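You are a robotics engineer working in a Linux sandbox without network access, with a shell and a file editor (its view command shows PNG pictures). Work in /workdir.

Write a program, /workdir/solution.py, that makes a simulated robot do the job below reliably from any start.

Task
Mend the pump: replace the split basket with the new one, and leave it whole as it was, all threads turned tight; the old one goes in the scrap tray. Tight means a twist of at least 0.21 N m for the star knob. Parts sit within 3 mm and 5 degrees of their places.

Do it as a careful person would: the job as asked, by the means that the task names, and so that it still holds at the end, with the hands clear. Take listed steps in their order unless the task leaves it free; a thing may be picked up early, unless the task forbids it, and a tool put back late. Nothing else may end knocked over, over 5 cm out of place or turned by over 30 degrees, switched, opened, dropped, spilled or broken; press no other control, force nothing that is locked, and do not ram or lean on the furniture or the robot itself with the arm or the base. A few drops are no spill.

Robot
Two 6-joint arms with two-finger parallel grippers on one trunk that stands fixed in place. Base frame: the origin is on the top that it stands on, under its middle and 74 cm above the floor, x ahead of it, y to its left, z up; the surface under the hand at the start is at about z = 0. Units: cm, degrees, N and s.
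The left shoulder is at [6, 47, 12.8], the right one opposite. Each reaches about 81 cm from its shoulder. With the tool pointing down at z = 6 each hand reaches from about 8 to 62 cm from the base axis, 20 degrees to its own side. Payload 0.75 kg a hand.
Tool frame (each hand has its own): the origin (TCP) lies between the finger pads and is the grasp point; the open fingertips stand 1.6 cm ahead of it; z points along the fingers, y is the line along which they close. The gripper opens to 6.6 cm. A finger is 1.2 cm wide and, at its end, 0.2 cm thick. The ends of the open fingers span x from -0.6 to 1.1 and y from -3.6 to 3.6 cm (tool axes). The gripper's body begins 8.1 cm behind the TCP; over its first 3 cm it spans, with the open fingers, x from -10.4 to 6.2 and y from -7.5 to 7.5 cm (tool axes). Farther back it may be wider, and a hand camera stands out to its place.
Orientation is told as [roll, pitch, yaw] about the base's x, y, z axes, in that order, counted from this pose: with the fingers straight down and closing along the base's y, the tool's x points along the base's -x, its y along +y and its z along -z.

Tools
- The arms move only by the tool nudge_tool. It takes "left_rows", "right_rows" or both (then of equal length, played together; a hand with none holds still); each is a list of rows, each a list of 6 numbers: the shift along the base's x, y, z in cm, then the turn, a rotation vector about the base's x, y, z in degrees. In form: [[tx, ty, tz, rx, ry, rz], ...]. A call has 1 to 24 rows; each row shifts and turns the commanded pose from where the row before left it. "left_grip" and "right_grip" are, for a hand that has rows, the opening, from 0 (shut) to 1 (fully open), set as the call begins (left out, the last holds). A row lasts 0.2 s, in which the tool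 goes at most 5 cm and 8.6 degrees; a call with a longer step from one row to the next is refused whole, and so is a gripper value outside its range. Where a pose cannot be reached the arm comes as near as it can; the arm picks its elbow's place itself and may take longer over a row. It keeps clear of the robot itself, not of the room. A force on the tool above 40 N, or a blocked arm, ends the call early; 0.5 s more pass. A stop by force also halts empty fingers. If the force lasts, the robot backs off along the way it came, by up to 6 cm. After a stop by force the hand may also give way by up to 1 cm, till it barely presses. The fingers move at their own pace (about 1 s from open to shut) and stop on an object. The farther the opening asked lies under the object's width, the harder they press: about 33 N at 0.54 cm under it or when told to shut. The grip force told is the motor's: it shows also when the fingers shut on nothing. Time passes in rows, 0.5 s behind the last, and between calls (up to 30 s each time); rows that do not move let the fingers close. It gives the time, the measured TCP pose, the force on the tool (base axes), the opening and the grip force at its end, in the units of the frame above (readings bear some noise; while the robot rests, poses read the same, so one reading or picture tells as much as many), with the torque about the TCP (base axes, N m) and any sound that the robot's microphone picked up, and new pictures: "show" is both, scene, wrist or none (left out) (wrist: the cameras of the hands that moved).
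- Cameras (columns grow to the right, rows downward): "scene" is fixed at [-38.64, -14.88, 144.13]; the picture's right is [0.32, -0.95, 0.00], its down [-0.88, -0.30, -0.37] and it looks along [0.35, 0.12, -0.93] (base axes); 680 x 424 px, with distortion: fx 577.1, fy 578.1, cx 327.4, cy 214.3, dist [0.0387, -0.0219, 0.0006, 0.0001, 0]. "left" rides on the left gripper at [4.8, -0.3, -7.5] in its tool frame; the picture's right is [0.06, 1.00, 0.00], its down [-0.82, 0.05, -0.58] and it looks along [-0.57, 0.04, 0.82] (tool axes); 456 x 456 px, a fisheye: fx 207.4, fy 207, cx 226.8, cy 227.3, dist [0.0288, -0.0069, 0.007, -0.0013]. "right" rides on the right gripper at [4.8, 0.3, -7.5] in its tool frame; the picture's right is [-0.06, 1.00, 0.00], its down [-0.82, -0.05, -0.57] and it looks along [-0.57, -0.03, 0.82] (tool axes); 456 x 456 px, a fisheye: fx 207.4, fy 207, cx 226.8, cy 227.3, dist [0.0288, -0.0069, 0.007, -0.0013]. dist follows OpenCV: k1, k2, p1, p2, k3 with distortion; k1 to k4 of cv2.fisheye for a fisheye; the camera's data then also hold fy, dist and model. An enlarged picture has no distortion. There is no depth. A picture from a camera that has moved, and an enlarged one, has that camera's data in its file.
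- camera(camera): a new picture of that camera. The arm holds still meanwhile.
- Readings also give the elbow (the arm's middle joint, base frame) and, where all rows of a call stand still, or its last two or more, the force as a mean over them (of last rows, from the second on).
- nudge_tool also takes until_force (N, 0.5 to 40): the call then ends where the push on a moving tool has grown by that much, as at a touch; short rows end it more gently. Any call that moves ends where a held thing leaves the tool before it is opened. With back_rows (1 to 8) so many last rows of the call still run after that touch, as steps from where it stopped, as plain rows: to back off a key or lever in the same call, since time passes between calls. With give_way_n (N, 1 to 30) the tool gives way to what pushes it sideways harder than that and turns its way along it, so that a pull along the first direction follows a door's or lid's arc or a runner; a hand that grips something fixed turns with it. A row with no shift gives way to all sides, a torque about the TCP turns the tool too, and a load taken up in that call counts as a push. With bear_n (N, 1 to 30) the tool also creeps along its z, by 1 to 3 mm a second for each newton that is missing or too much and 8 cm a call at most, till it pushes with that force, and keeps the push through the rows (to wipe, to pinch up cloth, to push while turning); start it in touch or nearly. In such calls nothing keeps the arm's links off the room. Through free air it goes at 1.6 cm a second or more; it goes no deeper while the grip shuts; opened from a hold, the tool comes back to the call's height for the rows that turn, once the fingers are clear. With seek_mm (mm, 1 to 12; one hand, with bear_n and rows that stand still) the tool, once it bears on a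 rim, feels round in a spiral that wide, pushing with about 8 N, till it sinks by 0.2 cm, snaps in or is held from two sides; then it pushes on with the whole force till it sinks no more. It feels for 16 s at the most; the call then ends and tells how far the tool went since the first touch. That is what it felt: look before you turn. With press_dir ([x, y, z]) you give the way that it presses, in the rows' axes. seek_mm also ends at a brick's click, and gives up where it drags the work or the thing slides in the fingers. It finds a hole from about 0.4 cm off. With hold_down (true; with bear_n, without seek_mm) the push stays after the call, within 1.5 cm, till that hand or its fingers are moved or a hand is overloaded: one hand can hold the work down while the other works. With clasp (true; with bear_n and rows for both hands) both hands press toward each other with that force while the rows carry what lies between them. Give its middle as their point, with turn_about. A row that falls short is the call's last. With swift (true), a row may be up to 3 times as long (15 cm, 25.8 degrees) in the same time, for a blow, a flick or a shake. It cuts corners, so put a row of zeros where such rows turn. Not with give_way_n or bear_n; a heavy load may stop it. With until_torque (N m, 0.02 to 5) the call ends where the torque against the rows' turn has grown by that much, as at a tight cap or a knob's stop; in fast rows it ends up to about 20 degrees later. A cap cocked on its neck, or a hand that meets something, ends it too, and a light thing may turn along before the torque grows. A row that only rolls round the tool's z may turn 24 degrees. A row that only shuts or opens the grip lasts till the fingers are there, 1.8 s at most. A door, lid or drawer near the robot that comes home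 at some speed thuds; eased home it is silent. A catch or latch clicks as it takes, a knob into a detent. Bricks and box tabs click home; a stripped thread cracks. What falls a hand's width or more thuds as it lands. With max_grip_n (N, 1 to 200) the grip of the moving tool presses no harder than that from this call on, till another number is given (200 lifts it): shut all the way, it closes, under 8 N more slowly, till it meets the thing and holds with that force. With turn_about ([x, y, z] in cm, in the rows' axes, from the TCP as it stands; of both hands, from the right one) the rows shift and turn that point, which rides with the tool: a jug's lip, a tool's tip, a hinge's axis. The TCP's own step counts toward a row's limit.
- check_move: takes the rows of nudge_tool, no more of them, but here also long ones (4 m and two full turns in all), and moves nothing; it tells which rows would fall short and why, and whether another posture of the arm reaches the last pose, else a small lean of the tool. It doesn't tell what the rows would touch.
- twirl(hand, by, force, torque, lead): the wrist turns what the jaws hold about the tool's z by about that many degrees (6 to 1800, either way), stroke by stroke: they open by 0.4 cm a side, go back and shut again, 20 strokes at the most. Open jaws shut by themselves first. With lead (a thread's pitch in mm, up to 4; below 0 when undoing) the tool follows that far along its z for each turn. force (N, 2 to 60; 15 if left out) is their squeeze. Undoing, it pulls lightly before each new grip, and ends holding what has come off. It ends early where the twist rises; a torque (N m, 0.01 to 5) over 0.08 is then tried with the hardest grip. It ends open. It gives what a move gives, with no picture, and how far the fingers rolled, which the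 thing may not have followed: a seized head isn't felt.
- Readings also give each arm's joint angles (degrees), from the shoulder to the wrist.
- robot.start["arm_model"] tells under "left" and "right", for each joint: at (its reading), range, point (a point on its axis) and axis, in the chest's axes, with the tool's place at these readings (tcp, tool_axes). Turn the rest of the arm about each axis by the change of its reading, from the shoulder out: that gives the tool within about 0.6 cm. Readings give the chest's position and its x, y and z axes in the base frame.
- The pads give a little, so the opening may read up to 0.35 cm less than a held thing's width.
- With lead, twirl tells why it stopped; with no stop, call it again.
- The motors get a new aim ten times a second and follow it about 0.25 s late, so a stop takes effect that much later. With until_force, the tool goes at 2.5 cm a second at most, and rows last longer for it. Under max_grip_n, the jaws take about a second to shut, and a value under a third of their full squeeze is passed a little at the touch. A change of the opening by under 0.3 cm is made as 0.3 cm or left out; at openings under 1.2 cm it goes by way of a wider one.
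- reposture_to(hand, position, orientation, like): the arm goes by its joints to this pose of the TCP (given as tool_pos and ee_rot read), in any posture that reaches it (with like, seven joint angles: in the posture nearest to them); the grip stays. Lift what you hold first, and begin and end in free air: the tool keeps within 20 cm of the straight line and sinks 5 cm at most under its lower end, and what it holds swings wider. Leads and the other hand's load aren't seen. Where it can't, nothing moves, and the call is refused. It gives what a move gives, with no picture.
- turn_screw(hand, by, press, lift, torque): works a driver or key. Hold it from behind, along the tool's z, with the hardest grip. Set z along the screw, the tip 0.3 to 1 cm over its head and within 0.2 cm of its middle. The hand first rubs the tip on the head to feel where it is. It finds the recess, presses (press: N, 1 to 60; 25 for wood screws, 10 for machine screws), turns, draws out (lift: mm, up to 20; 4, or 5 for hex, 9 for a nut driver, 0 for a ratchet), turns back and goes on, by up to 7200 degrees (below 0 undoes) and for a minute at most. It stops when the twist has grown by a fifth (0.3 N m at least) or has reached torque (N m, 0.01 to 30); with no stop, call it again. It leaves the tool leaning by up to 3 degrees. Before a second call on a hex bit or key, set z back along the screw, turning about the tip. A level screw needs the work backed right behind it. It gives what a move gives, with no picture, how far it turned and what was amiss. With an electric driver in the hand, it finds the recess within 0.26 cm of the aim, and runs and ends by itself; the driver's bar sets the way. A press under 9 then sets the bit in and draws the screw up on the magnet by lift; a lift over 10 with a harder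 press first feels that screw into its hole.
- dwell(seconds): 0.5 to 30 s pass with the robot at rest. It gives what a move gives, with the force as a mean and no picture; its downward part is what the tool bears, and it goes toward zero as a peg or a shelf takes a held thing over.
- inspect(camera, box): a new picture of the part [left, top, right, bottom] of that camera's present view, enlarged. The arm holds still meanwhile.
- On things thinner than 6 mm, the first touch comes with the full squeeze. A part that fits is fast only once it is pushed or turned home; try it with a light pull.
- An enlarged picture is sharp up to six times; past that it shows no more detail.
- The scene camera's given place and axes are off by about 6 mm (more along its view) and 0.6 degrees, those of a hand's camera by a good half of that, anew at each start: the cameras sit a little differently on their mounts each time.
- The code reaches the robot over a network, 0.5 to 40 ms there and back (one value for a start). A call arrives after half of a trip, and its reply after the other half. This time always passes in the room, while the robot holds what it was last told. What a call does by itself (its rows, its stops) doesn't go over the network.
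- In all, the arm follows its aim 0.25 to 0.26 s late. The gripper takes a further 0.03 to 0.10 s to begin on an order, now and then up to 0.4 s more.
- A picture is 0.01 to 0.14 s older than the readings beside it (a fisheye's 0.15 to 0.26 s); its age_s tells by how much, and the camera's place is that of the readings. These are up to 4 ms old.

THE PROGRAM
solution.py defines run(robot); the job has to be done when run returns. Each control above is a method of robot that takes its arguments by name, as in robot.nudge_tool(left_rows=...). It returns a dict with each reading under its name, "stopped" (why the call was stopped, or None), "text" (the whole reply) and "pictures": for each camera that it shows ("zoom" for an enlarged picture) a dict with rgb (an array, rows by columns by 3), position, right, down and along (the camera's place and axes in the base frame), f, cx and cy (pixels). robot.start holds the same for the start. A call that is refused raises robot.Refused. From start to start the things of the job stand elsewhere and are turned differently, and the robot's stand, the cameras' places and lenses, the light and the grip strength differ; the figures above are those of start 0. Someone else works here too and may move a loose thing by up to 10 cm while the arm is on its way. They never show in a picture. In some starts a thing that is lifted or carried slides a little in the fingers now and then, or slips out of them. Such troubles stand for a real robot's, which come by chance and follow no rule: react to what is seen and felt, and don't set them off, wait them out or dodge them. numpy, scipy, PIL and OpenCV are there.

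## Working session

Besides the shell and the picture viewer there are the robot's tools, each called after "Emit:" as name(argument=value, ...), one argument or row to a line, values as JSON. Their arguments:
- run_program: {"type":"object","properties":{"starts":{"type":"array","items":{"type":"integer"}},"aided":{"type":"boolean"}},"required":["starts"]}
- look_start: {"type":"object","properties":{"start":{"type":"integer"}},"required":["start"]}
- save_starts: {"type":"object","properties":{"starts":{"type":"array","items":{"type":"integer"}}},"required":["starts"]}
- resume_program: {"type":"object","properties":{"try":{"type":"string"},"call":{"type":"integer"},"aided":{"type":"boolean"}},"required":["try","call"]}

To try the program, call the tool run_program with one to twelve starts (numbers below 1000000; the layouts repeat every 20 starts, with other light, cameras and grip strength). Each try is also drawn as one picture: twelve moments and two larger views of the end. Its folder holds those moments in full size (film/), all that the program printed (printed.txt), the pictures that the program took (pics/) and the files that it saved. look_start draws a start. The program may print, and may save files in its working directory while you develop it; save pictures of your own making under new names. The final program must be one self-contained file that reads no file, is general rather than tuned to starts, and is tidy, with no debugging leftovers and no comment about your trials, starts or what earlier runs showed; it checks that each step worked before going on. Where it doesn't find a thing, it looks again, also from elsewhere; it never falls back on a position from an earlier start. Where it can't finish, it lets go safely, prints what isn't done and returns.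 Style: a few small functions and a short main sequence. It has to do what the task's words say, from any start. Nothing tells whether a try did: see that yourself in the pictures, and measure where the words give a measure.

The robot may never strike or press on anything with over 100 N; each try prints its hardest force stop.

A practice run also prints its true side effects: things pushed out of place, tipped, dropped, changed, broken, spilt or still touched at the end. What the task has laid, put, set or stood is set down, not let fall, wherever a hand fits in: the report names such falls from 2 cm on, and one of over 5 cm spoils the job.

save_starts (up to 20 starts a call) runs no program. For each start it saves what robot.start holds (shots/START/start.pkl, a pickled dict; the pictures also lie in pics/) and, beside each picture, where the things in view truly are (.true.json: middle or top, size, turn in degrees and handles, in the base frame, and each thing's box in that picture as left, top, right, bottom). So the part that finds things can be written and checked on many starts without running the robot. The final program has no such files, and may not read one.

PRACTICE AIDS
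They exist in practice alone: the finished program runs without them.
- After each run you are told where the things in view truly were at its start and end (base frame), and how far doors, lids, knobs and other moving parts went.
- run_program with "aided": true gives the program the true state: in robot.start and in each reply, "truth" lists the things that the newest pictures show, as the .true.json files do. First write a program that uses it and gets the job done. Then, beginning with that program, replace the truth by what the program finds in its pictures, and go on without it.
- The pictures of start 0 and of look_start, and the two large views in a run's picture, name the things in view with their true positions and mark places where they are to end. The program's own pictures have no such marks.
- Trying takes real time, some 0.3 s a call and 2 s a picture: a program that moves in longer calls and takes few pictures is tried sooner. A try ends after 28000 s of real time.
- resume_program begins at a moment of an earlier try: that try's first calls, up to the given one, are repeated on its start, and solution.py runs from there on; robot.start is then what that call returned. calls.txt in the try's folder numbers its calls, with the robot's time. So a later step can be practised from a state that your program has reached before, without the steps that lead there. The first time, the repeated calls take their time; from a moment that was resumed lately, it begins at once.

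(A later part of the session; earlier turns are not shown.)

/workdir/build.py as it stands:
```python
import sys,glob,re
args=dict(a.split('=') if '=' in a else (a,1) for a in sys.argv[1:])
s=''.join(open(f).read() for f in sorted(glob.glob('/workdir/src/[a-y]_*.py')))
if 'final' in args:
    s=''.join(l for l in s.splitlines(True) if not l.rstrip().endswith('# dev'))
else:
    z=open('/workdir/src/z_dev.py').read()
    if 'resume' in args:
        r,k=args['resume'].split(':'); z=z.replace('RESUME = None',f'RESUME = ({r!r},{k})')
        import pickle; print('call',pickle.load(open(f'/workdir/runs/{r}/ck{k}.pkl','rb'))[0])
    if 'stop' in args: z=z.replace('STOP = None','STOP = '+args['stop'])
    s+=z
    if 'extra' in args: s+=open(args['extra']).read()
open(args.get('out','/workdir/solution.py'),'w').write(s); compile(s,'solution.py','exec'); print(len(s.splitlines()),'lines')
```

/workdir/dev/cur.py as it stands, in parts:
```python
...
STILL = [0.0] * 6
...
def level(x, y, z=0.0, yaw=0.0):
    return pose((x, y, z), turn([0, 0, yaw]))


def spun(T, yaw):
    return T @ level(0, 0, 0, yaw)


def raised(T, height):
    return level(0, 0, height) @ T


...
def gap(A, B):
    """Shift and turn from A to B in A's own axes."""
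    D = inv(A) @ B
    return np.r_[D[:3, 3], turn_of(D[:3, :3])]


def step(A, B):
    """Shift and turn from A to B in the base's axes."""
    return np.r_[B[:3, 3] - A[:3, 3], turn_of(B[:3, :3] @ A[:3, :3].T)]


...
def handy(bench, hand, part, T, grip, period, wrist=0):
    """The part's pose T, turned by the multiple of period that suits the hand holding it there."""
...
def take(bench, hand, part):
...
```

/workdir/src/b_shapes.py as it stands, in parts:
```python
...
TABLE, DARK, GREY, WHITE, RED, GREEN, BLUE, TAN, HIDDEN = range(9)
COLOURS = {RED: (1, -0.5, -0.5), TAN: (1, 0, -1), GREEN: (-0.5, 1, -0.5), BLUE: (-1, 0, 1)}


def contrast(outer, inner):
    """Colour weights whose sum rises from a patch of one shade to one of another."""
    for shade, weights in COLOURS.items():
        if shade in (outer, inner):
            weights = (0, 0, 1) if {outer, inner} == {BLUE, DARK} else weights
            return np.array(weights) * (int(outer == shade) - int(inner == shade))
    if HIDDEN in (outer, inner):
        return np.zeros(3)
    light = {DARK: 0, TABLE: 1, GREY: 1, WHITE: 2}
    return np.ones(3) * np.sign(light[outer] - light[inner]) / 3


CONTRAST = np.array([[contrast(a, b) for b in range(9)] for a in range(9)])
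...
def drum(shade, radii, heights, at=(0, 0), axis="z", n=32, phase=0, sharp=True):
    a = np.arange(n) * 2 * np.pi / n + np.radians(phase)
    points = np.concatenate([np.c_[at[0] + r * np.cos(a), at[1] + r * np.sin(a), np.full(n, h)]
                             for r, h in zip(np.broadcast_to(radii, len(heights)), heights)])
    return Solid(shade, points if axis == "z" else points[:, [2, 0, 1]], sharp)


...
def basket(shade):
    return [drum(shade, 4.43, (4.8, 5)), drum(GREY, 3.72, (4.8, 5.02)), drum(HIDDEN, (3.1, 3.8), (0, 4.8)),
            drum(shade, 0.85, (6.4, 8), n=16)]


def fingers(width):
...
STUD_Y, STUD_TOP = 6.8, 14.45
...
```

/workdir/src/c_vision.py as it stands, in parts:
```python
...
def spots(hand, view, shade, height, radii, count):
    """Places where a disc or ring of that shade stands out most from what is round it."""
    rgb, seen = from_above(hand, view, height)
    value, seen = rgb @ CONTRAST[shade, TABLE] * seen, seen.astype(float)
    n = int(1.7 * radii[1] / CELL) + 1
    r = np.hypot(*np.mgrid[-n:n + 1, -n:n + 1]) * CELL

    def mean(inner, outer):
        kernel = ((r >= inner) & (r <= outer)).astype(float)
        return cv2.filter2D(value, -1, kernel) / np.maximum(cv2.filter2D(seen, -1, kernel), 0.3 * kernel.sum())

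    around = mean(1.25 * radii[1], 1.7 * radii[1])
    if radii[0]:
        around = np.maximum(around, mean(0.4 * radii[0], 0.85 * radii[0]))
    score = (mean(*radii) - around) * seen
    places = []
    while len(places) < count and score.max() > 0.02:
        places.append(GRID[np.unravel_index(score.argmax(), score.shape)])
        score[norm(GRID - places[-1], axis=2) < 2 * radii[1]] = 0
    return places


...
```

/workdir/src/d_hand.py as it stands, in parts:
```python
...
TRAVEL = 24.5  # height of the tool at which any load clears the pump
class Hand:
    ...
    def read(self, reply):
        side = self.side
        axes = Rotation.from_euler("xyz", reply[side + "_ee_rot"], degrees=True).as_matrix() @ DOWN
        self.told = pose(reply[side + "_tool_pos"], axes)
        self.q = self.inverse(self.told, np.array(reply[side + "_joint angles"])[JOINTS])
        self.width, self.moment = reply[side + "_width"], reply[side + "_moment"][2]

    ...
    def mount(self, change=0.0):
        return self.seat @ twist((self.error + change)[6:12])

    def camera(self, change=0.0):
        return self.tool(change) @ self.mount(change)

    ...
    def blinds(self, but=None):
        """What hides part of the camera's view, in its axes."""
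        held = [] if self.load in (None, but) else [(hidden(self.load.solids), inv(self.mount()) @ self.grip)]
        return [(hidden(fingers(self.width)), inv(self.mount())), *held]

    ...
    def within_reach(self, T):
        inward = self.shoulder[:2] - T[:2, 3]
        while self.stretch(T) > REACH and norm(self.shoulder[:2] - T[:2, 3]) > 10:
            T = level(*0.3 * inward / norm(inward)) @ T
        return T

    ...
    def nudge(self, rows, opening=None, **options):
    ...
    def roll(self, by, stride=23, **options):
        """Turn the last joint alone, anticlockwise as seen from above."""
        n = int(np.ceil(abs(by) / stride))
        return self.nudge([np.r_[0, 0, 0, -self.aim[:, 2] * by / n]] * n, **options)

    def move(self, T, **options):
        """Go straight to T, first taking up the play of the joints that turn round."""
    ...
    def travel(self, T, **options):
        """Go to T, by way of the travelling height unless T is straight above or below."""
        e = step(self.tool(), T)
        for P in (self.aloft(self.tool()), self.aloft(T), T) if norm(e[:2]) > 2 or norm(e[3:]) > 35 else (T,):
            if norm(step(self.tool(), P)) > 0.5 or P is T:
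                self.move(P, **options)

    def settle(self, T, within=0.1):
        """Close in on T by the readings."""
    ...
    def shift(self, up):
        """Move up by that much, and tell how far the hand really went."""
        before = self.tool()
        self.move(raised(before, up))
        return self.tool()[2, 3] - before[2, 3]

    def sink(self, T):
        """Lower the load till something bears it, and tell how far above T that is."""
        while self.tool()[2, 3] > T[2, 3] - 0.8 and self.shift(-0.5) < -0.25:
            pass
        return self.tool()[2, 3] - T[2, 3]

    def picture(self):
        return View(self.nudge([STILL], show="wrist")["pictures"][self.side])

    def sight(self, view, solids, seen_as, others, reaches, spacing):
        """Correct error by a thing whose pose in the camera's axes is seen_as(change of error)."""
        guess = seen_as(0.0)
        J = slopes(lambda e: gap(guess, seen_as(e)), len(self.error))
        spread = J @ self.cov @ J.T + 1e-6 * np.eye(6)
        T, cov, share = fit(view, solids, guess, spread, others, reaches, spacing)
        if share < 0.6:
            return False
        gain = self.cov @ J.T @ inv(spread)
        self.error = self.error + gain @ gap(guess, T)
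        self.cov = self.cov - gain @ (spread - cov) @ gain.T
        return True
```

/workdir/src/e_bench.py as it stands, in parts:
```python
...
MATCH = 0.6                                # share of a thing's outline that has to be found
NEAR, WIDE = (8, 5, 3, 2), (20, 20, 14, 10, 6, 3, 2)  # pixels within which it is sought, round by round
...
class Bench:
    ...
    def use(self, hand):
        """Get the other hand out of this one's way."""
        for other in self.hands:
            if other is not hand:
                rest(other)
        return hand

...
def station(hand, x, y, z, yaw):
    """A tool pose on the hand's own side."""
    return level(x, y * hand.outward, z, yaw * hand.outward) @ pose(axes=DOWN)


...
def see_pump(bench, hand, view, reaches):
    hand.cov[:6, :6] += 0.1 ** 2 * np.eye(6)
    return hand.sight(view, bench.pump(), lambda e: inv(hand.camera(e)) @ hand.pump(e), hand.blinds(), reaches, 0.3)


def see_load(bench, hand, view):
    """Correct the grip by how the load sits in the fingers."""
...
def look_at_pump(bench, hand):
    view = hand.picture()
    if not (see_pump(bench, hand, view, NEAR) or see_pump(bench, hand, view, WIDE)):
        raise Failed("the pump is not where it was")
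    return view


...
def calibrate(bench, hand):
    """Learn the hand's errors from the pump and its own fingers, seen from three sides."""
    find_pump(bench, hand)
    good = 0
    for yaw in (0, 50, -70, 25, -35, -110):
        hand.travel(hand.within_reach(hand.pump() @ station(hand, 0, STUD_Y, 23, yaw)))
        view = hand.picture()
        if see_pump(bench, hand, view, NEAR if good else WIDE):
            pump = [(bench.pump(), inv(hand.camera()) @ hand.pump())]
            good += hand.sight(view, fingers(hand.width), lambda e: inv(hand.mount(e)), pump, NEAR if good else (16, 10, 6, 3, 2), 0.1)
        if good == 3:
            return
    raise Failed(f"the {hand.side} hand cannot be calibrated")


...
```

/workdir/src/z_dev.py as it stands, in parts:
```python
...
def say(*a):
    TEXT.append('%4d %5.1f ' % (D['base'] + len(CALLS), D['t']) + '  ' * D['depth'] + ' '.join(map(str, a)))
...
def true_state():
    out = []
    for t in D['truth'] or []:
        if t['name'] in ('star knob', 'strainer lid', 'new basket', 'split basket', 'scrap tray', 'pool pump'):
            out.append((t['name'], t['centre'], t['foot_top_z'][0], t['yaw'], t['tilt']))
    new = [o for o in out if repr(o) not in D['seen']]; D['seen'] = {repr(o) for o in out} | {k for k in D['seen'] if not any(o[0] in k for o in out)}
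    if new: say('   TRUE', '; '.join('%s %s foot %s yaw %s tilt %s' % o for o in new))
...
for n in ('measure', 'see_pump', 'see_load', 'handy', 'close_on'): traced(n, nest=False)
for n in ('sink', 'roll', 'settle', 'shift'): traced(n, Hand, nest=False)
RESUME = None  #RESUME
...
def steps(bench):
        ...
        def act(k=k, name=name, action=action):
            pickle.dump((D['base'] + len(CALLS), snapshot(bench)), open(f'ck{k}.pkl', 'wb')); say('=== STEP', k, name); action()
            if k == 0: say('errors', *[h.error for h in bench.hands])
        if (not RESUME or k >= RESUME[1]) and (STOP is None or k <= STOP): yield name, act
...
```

View /workdir/pics/m.png

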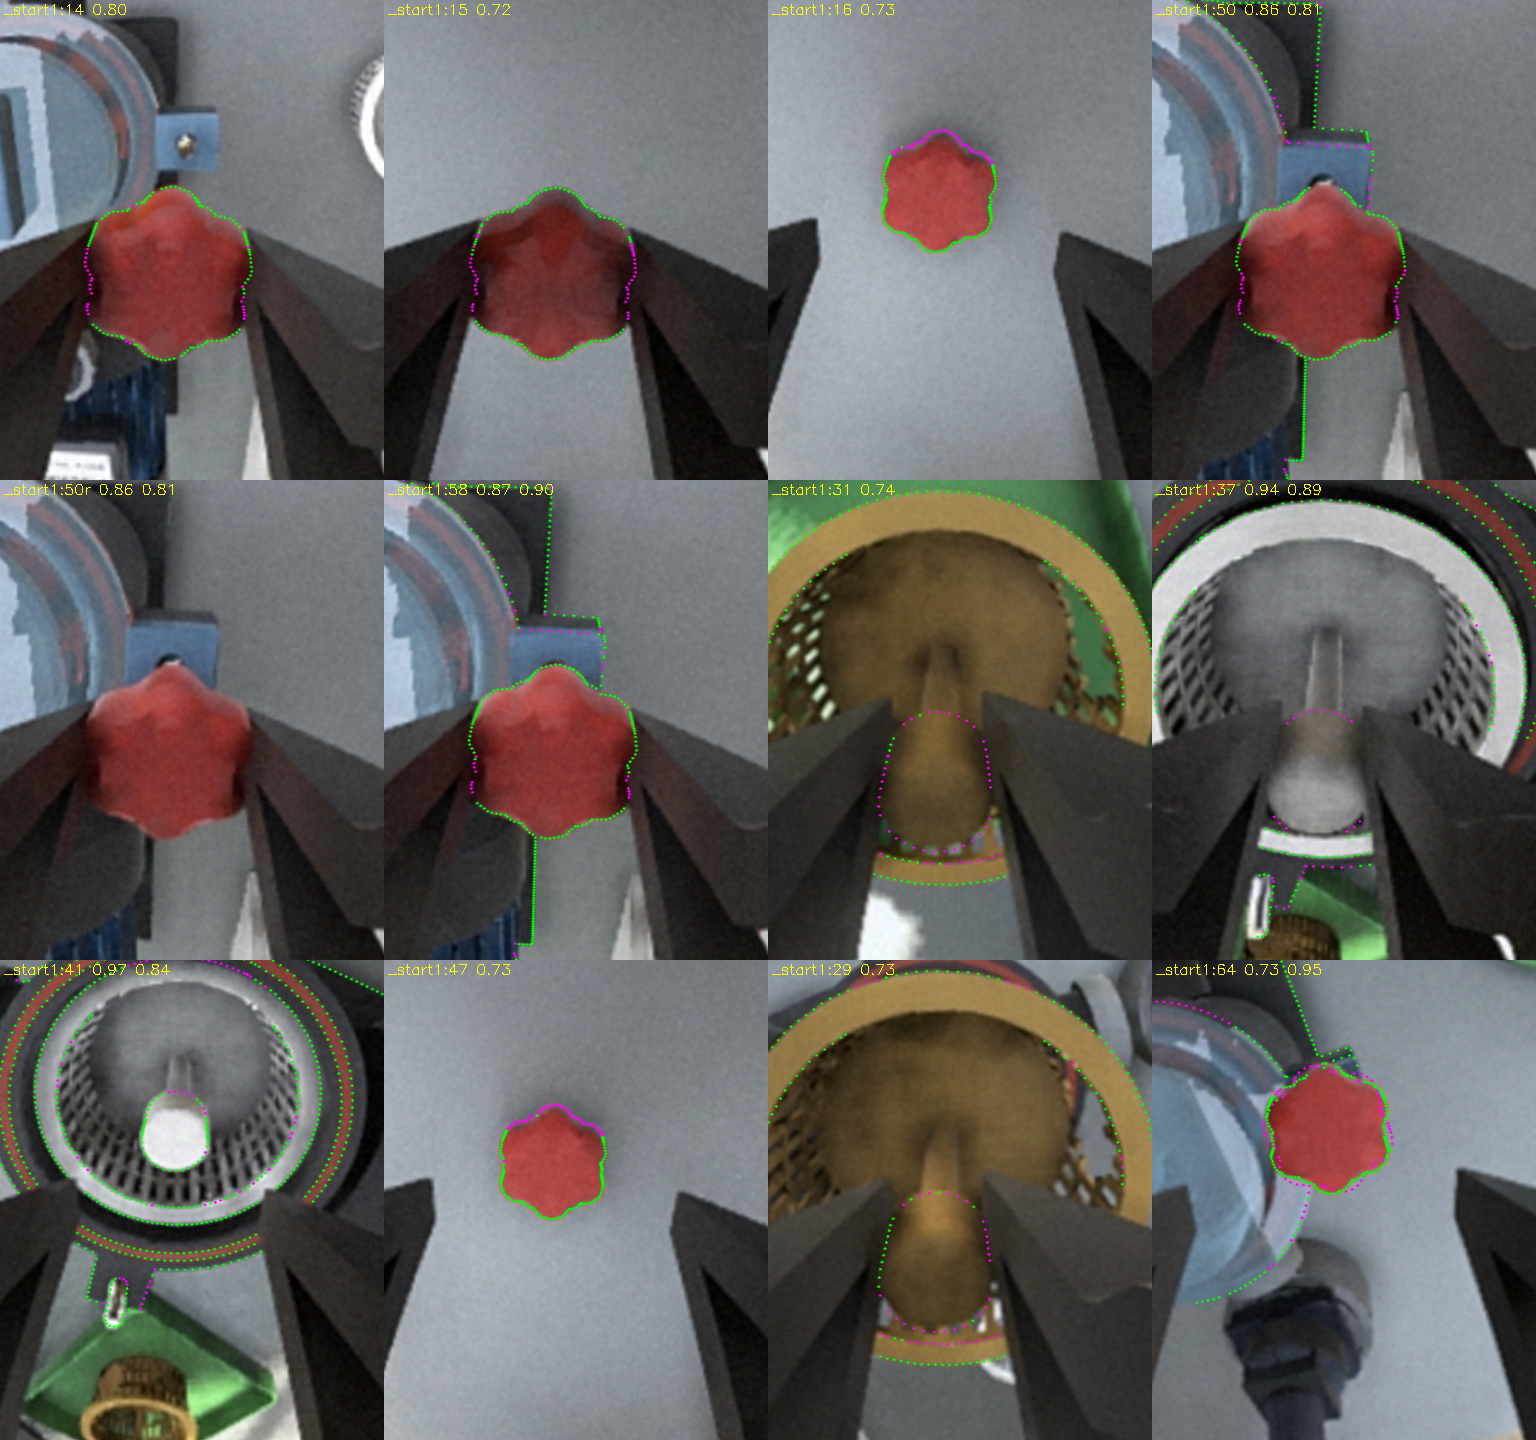

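```bash
cd /workdir; python3 - <<'E'
def sub(p,*pairs):
    p='/workdir/src/'+p; s=open(p).read()
    for a,b in pairs:
        assert s.count(a)==1,(p,a,s.count(a)); s=s.replace(a,b)
    open(p,'w').write(s)
sub('b_shapes.py',('''    for shade, weights in COLOURS.items():
        if shade in (outer, inner):
            weights = (0, 0, 1) if {outer, inner} == {BLUE, DARK} else weights
''','''    for shade, weights in COLOURS.items():
        if shade in (outer, inner):
            weights = PAIRS.get((shade, outer + inner - shade), weights)
'''),('''BLUE: (-1, 0, 1)}
''','''BLUE: (-1, 0, 1)}
PAIRS = {(BLUE, DARK): (0, 0, 1), (RED, TABLE): (0.5, -0.75, -0.75), (RED, BLUE): (0.5, -0.75, -0.75)}
'''),('drum(shade, 4.43, (4.8, 5)), drum(GREY, 3.72, (4.8, 5.02))','drum(shade, 4.48, (4.8, 5)), drum(GREY, 3.75, (4.8, 5.02))'))
sub('c_vision.py',("rgb @ CONTRAST[shade, TABLE] * seen","rgb @ COLOURS.get(shade, np.ones(3) / 3) * seen"))
sub('d_hand.py',('''        """Lower the load till something bears it, and tell how far above T that is."""
        while self.tool()[2, 3] > T[2, 3] - 0.8 and self.shift(-0.5) < -0.25:
            pass
        return self.tool()[2, 3] - T[2, 3]
''','''        """Lower the load to T or till something bears it, and tell how far above T it is then."""
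        before, above = np.inf, self.tool()[2, 3] - T[2, 3]
        while 0 < above < before - 0.12:
            self.move(raised(T, max(above - 0.5, -0.2)))
            before, above = above, self.tool()[2, 3] - T[2, 3]
        return above
'''),('''seen_as, others, reaches, spacing):''','''seen_as, others, reaches, spacing, least):'''),('if share < 0.6:','if share < least:'))
sub('e_bench.py',('''hand.blinds(), reaches, 0.3)''','''hand.blinds(), reaches, 0.3, MATCH)'''),
('''    good = 0
    for yaw in (0, 50, -70, 25, -35, -110):
        hand.travel(hand.within_reach(hand.pump() @ station(hand, 0, STUD_Y, 23, yaw)))
        view = hand.picture()
        if see_pump(bench, hand, view, NEAR if good else WIDE):
            pump = [(bench.pump(), inv(hand.camera()) @ hand.pump())]
            good += hand.sight(view, fingers(hand.width), lambda e: inv(hand.mount(e)), pump, NEAR if good else (16, 10, 6, 3, 2), 0.1)
        if good == 3:
            return
''','''    pictures = []
    for yaw in (0, 50, -70, 25, -35, -110):
        hand.travel(hand.within_reach(hand.pump() @ station(hand, 0, STUD_Y, TRAVEL, yaw)))
        view = hand.picture()
        if see_pump(bench, hand, view, WIDE[2:]):
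            pictures.append(view.rgb)
        if len(pictures) >= 3:
            view.rgb = np.max(pictures, axis=0)  # only the fingers are dark in all of them
            if hand.sight(view, fingers(hand.width), lambda e: inv(hand.mount(e)), [], WIDE[2:], 0.1, 0.75):
                return
'''))
sub('z_dev.py',("for n in ('sink', 'roll', 'settle', 'shift')","for n in ('sink', 'roll', 'settle', 'shift')"),
("            if k == 0: say('errors'","            if k == 0: say('fingers', ['%.2f' % f['share'] for p in PICS for f in p['fits'] if f['n'] == 5]); say('errors'"))
E
cat > dev/x1.py <<'E'
def _steps(bench):
    def test():
        hand=bench.hands[0]; calibrate(bench,bench.use(hand)); part=bench.knobs[0]
        take(bench,hand,part)
        yaw=gap(hand.pump()@part.seat,handy(bench,hand,part,hand.pump()@part.seat,hand.grip,60,100))[5]
        tool=lambda h,d=(0,0): hand.pump()@level(*d)@raised(spun(part.seat,yaw),h)@inv(hand.grip)
        hand.travel(tool(4.7))
        for k,d in enumerate([(0,0),(.15,0),(0,.15),(-.15,0),(0,-.15),(.2,.2),(-.25,.1),(.1,-.3),(0,0),(.1,0),(0,.1),(-.1,0),(0,-.1)]):
            hand.settle(tool(1.5,d)); see_load(bench,hand,look_at_pump(bench,hand)); hand.settle(tool(1.5,d),0.06)
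            a=hand.sink(tool(0.5,d)); t=D['t']; txt=''
            if a>0.35:
                if k<8:
                    r=hand.nudge([STILL],bear_n=8,seek_mm=4); txt=' | '.join(l for l in r['text'].split('\n') if not l.startswith(('left_','right_','chest','time')))
                else:
                    hand.roll(-90,10); txt='roll %.2f'%step(tool(.5),hand.tool())[2]; hand.roll(90,10)
            say('TRIAL',d,'above %.2f'%a,'dt %.1f'%(D['t']-t),step(tool(0.5),hand.tool()),CALLS[-1][2]['left_contact_force'],txt[:300]); true_state()
            hand.shift(1.5)
    yield 'test',test
E
python3 build.py extra=dev/x1.py
```

```text
1085 lines
```

Emit:
run_program(
  starts=[1,5,12],
  aided=true,
)

```text
start 1: the program ran to its end; ended at 354 s after 302 calls; force stops 0; side effects: none; picture: runs/022_start1/film.png
truly, at the start (base frame, cm): new basket middle [15.8, 19.9, 4.0], turned -2.0 degrees; strainer lid middle [16.0, -1.0, 14.4], turned -90.0 degrees; star knob middle [16.0, 5.8, 15.1], turned -90.0 degrees; star knob middle [16.0, -7.8, 15.1], turned -90.0 degrees; poolpump scrap top [21.5, -28.4, 0.4], turned -115.0 degrees; pool pump middle [26.4, -1.0, 7.3], turned -90.0 degrees; scrap tray middle [21.5, -28.4, 1.4], turned -115.0 degrees; pool pump leaflet middle [45.2, 32.8, 13.3], turned -91.0 degrees
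truly, at the end (base frame, cm): new basket middle [15.8, 19.9, 4.0], turned -2.0 degrees; strainer lid middle [16.0, -0.7, 14.4], turned -91.0 degrees; star knob middle [5.4, 25.6, 1.8], turned -90.0 degrees; star knob middle [15.9, -7.5, 15.1], turned -91.0 degrees; poolpump scrap top [21.5, -28.4, 0.4], turned -115.0 degrees; scrap tray middle [21.5, -28.4, 1.4], turned -115.0 degrees; pool pump middle [26.4, -0.8, 7.3], turned -91.0 degrees; pool pump leaflet middle [45.2, 32.8, 13.3], turned -91.0 degrees
The pump is mended.
t 354 cpu 13 calls 302 pics 24

start 5: the program ran to its end; ended at 45 s after 27 calls; force stops 0; side effects: none; picture: runs/022_start5/film.png
truly, at the start (base frame, cm): new basket middle [9.5, 12.2, 4.0], turned -49.0 degrees; strainer lid middle [26.0, -6.0, 14.4], turned -90.0 degrees; star knob middle [26.0, 0.8, 15.1], turned -90.0 degrees; star knob middle [26.0, -12.8, 15.1], turned -90.0 degrees; poolpump scrap top [30.5, -37.9, 0.4], turned -74.0 degrees; scrap tray middle [30.5, -37.9, 1.4], turned -74.0 degrees; garden sliding door middle [51.7, 71.3, 39.4], slid to 125.0 (shut 0.0, open 125.0); pool pump middle [36.4, -6.0, 7.3], turned -90.0 degrees; pool pump leaflet middle [56.9, 27.7, 13.3], turned -92.0 degrees
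truly, at the end (base frame, cm): new basket middle [9.5, 12.2, 4.0], turned -49.0 degrees; strainer lid middle [26.0, -6.0, 14.4], turned -90.0 degrees; star knob middle [26.0, 0.8, 15.1], turned -90.0 degrees; star knob middle [26.0, -12.8, 15.1], turned -90.0 degrees; poolpump scrap top [30.5, -37.9, 0.4], turned -74.0 degrees; scrap tray middle [30.5, -37.9, 1.4], turned -74.0 degrees; pool pump leaflet middle [56.9, 27.7, 13.3], turned -92.0 degrees; pool pump middle [36.4, -6.0, 7.3], turned -90.0 degrees; garden sliding door middle [51.7, 71.3, 39.4], slid to 125.0 (shut 0.0, open 125.0)
truly, parts that move: garden sliding door slides from 0 (shut) to 1250 (open) mm: 1250 at the start, 1250 to 1250 on the way, 1250 at the end
Stopped: the left hand cannot be calibrated. Not done: test.
t 45 cpu 6 calls 27 pics 7

start 12: the program ran to its end; ended at 289 s after 251 calls; force stops 0; side effects: none; picture: runs/022_start12/film.png
truly, at the start (base frame, cm): new basket middle [22.1, 31.5, 4.0], turned 135.0 degrees; strainer lid middle [26.0, 9.0, 14.4], turned -90.0 degrees; star knob middle [26.0, 15.8, 15.1], turned -90.0 degrees; star knob middle [26.0, 2.2, 15.1], turned -90.0 degrees; poolpump scrap top [16.1, -13.3, 0.4], turned -104.0 degrees; pool pump middle [36.4, 9.0, 7.3], turned -90.0 degrees; pool pump leaflet middle [53.9, 42.7, 13.3], turned -97.0 degrees
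truly, at the end (base frame, cm): new basket middle [22.1, 31.5, 4.0], turned 135.0 degrees; strainer lid middle [26.0, 9.2, 14.4], turned -90.0 degrees; star knob middle [5.1, 14.6, 1.5], turned 90.0 degrees; star knob middle [26.0, 2.4, 15.1], turned -90.0 degrees; poolpump scrap top [16.1, -13.3, 0.4], turned -104.0 degrees; pool pump leaflet middle [53.9, 42.7, 13.3], turned -97.0 degrees; scrap tray middle [16.1, -13.3, 1.4], turned -104.0 degrees; pool pump middle [36.4, 9.1, 7.3], turned -90.0 degrees
Stopped: the left star knob slipped out of the fingers. Not done: test.
t 289 cpu 11 calls 251 pics 19
```

```bash
cd /workdir; cat runs/022_start5/log.txt | cut -c1-150; for s in 1 12; do grep -A1 "TRIAL\|fingers\|!!" runs/022_start$s/log.txt | grep -v "^--\|shift" | cut -c1-420; done; tail -22 runs/022_start12/log.txt | cut -c1-200; python3 dev/v.py 3 1.15 - 022_start5:1,2,3,4,5,6
```

```text
   0   0.0 === STEP 0 test
   2   2.3 calibrate left
   2   2.3   find_pump left
   5   6.4     see_pump -> True q0.93 pic0 tool (-6.31 29.60 33.05 y7 t2.7)
   8  12.3   see_pump -> False q0.47 pic1 tool (-0.66 7.82 24.56 y-0 t0.3)
  11  16.6   see_pump -> False q0.09 pic2 tool (-0.57 8.18 24.53 y50 t0.4)
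  14  22.8   see_pump -> False q0.26 pic3 tool (-0.56 8.11 23.91 y-70 t0.6)
  18  28.9   see_pump -> False q0.24 pic4 tool (-0.76 8.07 24.00 y25 t0.6)
  22  34.4   see_pump -> False q0.52 pic5 tool (-0.50 7.95 24.47 y-35 t0.4)
  25  39.2   see_pump -> False q0.28 pic6 tool (-0.55 8.03 24.49 y-110 t0.1)
  25  39.2   FAILED calibrate the left hand cannot be calibrated
 130 160.3 TRIAL (0, 0) above 0.06 dt 0.0 [ 0.08  0.02  0.06 -0.14  0.05  0.05] [2.0, -7.8, 12.7] 
 142 169.7 TRIAL (0.15, 0) above 0.09 dt 0.0 [ 0.05  0.02  0.09 -0.08  0.04  0.15] [0.5, -2.8, 11.4] 
 156 180.4 TRIAL (0, 0.15) above 0.11 dt 0.0 [ 0.04  0.07  0.11 -0.49 -0.14 -0.05] [1.1, -2.2, 9.0] 
 170 199.7 !! stopped stopped in row 1 (left hand): it sank and bears again, or is held from two sides; the commanded pose is now the measured one
 170 199.7 TRIAL (-0.15, 0) above 0.83 dt 9.2 [ 0.05  0.04  0.07 -1.22 -0.44  0.49] [1.8, -7.8, 6.6] left joints allow a turn about the tool's z of: [250.0, -100.0] | the left tool went since the first touch: [0.2, 0.17, -0.73] | stopped in row 1 (left hand): it sank and bears again, or is held from two sides; the commanded pose is now the measured one
 170 199.7    TRUE star knob [16.0, 5.8, 15.7] foot 13.9 yaw 90.0 tilt 0
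 180 224.0 TRIAL (0, -0.15) above 0.73 dt 17.1 [ 0.04  0.1  -0.13 -1.03 -1.37 -0.42] [3.1, 1.0, 12.3] left joints allow a turn about the tool's z of: [250.0, -100.0] | the left tool went since the first touch: [-0.03, 0.01, -0.16]
 180 224.0    TRUE star knob [16.0, 5.8, 15.7] foot 13.9 yaw 90.0 tilt 0
 195 241.4 !! stopped stopped in row 1 (left hand): it sank and bears again, or is held from two sides; the commanded pose is now the measured one
 195 241.4 TRIAL (0.2, 0.2) above 0.79 dt 6.6 [ 0.1   0.06  0.02 -1.16  1.   -0.48] [1.0, -3.0, 2.8] left joints allow a turn about the tool's z of: [250.0, -100.0] | the left tool went since the first touch: [-0.22, -0.25, -0.76] | stopped in row 1 (left hand): it sank and bears again, or is held from two sides; the commanded pose is now the measured one
 195 241.4    TRUE star knob [16.0, 5.8, 15.7] foot 13.9 yaw 89.0 tilt 0
 205 249.2 TRIAL (-0.25, 0.1) above 0.11 dt 0.0 [ 0.02  0.06  0.11 -0.39 -0.3   0.23] [3.6, -5.0, 11.8] 
 219 267.9 !! stopped stopped in row 1 (left hand): it sank and bears again, or is held from two sides; the commanded pose is now the measured one
 219 267.9 TRIAL (0.1, -0.3) above 0.79 dt 8.7 [ 0.    0.07  0.08 -1.72 -1.18 -0.45] [0.6, -4.2, 5.1] left joints allow a turn about the tool's z of: [250.0, -90.0] | the left tool went since the first touch: [-0.03, 0.41, -0.74] | stopped in row 1 (left hand): it sank and bears again, or is held from two sides; the commanded pose is now the measured one
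 219 267.9    TRUE star knob [16.0, 5.8, 15.7] foot 13.9 yaw 89.0 tilt 0
 237 285.1 TRIAL (0, 0) above 0.81 dt 4.6 [-0.09 -0.01 -0.02  0.25  0.12 -0.51] [1.1, -4.8, 6.2] roll 0.16
 237 285.1    TRUE star knob [16.0, 5.8, 15.7] foot 13.9 yaw 44.0 tilt 0
 249 297.7 TRIAL (0.1, 0) above 0.81 dt 4.7 [-0.19  0.24  0.05  0.77  0.8  -1.84] [-0.6, -2.7, 9.4] roll 0.26
 249 297.7    TRUE star knob [16.1, 6.1, 15.7] foot 13.9 yaw 0.0 tilt 0
 259 308.8 TRIAL (0, 0.1) above 0.76 dt 4.7 [-0.17  0.28  0.65 -0.64  0.56  0.15] [0.5, -2.5, 5.6] roll 0.73
 259 308.8    TRUE star knob [16.2, 6.1, 16.3] foot 14.4 yaw 3.0 tilt 1
 273 322.7 TRIAL (-0.1, 0) above 0.74 dt 4.7 [-0.25  0.29  0.6  -0.55 -0.01 -0.2 ] [0.2, -2.2, 3.7] roll 0.70
 273 322.7    TRUE star knob [16.2, 6.1, 16.3] foot 14.4 yaw 2.0 tilt 1
 285 335.2 TRIAL (0, -0.1) above 0.72 dt 4.7 [ 0.09 -0.07  0.71 -0.55 -0.11 -0.12] [1.3, -4.3, 9.5] roll 0.68
 285 335.2    TRUE star knob [16.5, 5.8, 16.4] foot 14.6 yaw 2.0 tilt 1
 286 335.9 fingers ['0.99']
 286 335.9 errors [ 0.07  0.28 -0.5  -3.43 -2.26  1.77  0.27  0.2  -0.17 -0.18  0.31  0.01 18.09 -0.43  1.4 ] [0. 0. 0. 0. 0. 0. 0. 0. 0. 0. 0. 0. 0. 0. 0.]
 126 152.9 TRIAL (0, 0) above 0.03 dt 0.0 [-0.02  0.03  0.03  0.01  0.06  0.02] [1.7, -1.7, 12.5] 
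 140 167.9 !! stopped stopped in row 1 (left hand): it sank and bears again, or is held from two sides; the commanded pose is now the measured one
 140 167.9 TRIAL (0.15, 0) above 0.62 dt 5.2 [-0.01  0.06  0.03 -0.39 -0.27 -0.11] [-1.6, 0.4, -1.1] left joints allow a turn about the tool's z of: [290.0, -60.0] | the left tool went since the first touch: [-0.11, 0.07, -0.59] | stopped in row 1 (left hand): it sank and bears again, or is held from two sides; the commanded pose is now the measured one
 140 167.9    TRUE strainer lid [26.0, 9.1, 14.4] foot 11.8 yaw -90.0 tilt 0; star knob [26.0, 15.9, 15.7] foot 13.9 yaw 90.0 tilt 0; star knob [26.0, 2.3, 15.1] foot 13.3 yaw -90.0 tilt 0
 149 174.7 TRIAL (0, 0.15) above 0.01 dt 0.0 [-0.03  0.05  0.01 -0.32 -0.14 -0.12] [4.3, -11.4, 6.0] 
 159 186.7 !! stopped stopped in row 1 (left hand): it sank and bears again, or is held from two sides; the commanded pose is now the measured one
 159 186.7 TRIAL (-0.15, 0) above 0.69 dt 5.1 [ 0.01  0.07 -0.01  0.33 -0.36  0.41] [-1.6, 1.6, -0.4] left joints allow a turn about the tool's z of: [290.0, -50.0] | the left tool went since the first touch: [0.13, 0.22, -0.71] | stopped in row 1 (left hand): it sank and bears again, or is held from two sides; the commanded pose is now the measured one
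 159 186.7    TRUE star knob [26.0, 16.0, 15.7] foot 13.9 yaw 90.0 tilt 0
 170 199.7 !! stopped stopped in row 1 (left hand): it sank and bears again, or is held from two sides; the commanded pose is now the measured one
 170 199.7 TRIAL (0, -0.15) above 0.67 dt 5.3 [-0.01  0.07 -0.05 -0.84 -0.74  0.63] [-0.9, 0.5, -1.4] left joints allow a turn about the tool's z of: [290.0, -50.0] | the left tool went since the first touch: [-0.04, 0.27, -0.71] | stopped in row 1 (left hand): it sank and bears again, or is held from two sides; the commanded pose is now the measured one
 170 199.7    TRUE star knob [26.0, 16.0, 15.7] foot 13.9 yaw 91.0 tilt 0
 177 213.3 !! stopped stopped in row 1 (left hand): it sank and bears again, or is held from two sides; the commanded pose is now the measured one
 177 213.3 TRIAL (0.2, 0.2) above 0.68 dt 8.9 [-0.01  0.07 -0.02 -0.91 -0.87  0.77] [-0.7, 0.7, -2.2] left joints allow a turn about the tool's z of: [290.0, -50.0] | the left tool went since the first touch: [-0.26, -0.07, -0.71] | stopped in row 1 (left hand): it sank and bears again, or is held from two sides; the commanded pose is now the measured one
 177 213.3    TRUE star knob [26.0, 16.0, 15.7] foot 13.9 yaw 91.0 tilt 0
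 190 228.6 !! stopped stopped in row 1 (left hand): it sank and bears again, or is held from two sides; the commanded pose is now the measured one
 190 228.6 TRIAL (-0.25, 0.1) above 0.65 dt 6.3 [ 0.01  0.08 -0.06 -0.82 -0.79 -0.05] [-0.8, 0.5, -0.7] left joints allow a turn about the tool's z of: [290.0, -50.0] | the left tool went since the first touch: [0.27, -0.03, -0.73] | stopped in row 1 (left hand): it sank and bears again, or is held from two sides; the commanded pose is now the measured one
 190 228.6    TRUE star knob [26.0, 16.0, 15.7] foot 13.9 yaw 90.0 tilt 0
 199 244.1 !! stopped stopped in row 1 (left hand): it sank and bears again, or is held from two sides; the commanded pose is now the measured one
 199 244.1 TRIAL (0.1, -0.3) above 0.67 dt 9.4 [-0.01  0.09 -0.11 -1.7  -1.35 -0.63] [-2.0, 0.8, -0.8] left joints allow a turn about the tool's z of: [290.0, -50.0] | the left tool went since the first touch: [-0.02, 0.4, -0.8] | stopped in row 1 (left hand): it sank and bears again, or is held from two sides; the commanded pose is now the measured one
 199 244.1    TRUE star knob [26.0, 16.0, 15.7] foot 13.9 yaw 89.0 tilt 0
 209 251.7 TRIAL (0, 0) above -0.06 dt 0.0 [ 0.02  0.08 -0.06  0.11 -0.06 -0.13] [-1.5, 1.0, 7.0] 
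 219 259.5 TRIAL (0.1, 0) above -0.07 dt 0.0 [ 0.06  0.07 -0.07 -0.03 -0.07 -0.02] [-1.2, 2.5, 9.5] 
 229 267.0 TRIAL (0, 0.1) above -0.09 dt 0.0 [ 0.03  0.11 -0.09 -0.29 -0.09  0.05] [5.5, -7.7, 6.6] 
 237 273.1 TRIAL (-0.1, 0) above -0.08 dt 0.0 [ 0.04  0.08 -0.08 -0.04  0.06 -0.03] [2.4, -3.3, 7.4] 
 247 284.0 TRIAL (0, -0.1) above 0.54 dt 4.8 [-0.29 -0.54 -0.17 -0.74  0.68 -0.7 ] [0.9, -5.2, 1.9] roll 0.06
 247 284.0    TRUE star knob [26.1, 16.0, 15.7] foot 13.9 yaw 56.0 tilt 1
 248 285.3 !! stopped stopped in row 1 (left hand): the held thing left the tool; the commanded pose is now the measured one
 248 285.3 !! heard: thud
 233 269.8 see_load -> True off [-0.22  0.01  0.22  0.87  6.22  0.12]
 233 269.8    TRUE star knob [26.0, 15.8, 16.8] foot 15.0 yaw 90.0 tilt 1
 234 270.9 settle ->  e [ 0.02  0.02 -0.02  0.18  0.05  0.28]
 237 273.1 sink -> -0.08 e [ 0.14  0.08 -0.08 -0.04  0.06 -0.03] F [2.4, -3.3, 7.4]
 237 273.1    TRUE star knob [26.0, 16.0, 15.7] foot 13.9 yaw 90.0 tilt 0
 237 273.1 TRIAL (-0.1, 0) above -0.08 dt 0.0 [ 0.04  0.08 -0.08 -0.04  0.06 -0.03] [2.4, -3.3, 7.4] 
 238 273.8 shift -> 0.79 
 240 275.3 settle ->  e [-0.09 -0.02  0.02  0.01  0.15 -0.12]
 241 276.0 see_pump -> True q0.91 pic18 tool (-0.25 6.47 18.71 y60 t6.3)
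 241 276.0 measure left left star knob -> (26.77 15.48 14.72 y60 t0.1) 0.91 pic18 d [-0.02 -0.02  0.01 -0.2   0.13  0.12]
 241 276.0 see_load -> True off [-0.21  0.01  0.21  1.06  6.35 -0.01]
 241 276.0    TRUE star knob [25.9, 15.8, 16.7] foot 14.9 yaw 89.0 tilt 0
 243 277.8 settle ->  e [ 0.    0.01 -0.03  0.19  0.11 -0.1 ]
 245 279.2 sink -> 0.54 e [ 0.03  0.07  0.54 -0.21 -0.34  0.02] F [1.8, -3.2, 12.0]
 245 279.2    TRUE star knob [26.0, 15.9, 16.3] foot 14.5 yaw 90.0 tilt 1
 246 281.6 roll ->  by -90 q6 29 M 0.07
 247 284.0 roll ->  by 90 q6 118 M -0.10
 247 284.0 TRIAL (0, -0.1) above 0.54 dt 4.8 [-0.29 -0.54 -0.17 -0.74  0.68 -0.7 ] [0.9, -5.2, 1.9] roll 0.06
 247 284.0    TRUE star knob [26.1, 16.0, 15.7] foot 13.9 yaw 56.0 tilt 1
 248 285.3 !! stopped stopped in row 1 (left hand): the held thing left the tool; the commanded pose is now the measured one
 248 285.3 !! heard: thud
 248 285.3 FAILED shift the left star knob slipped out of the fingers
```

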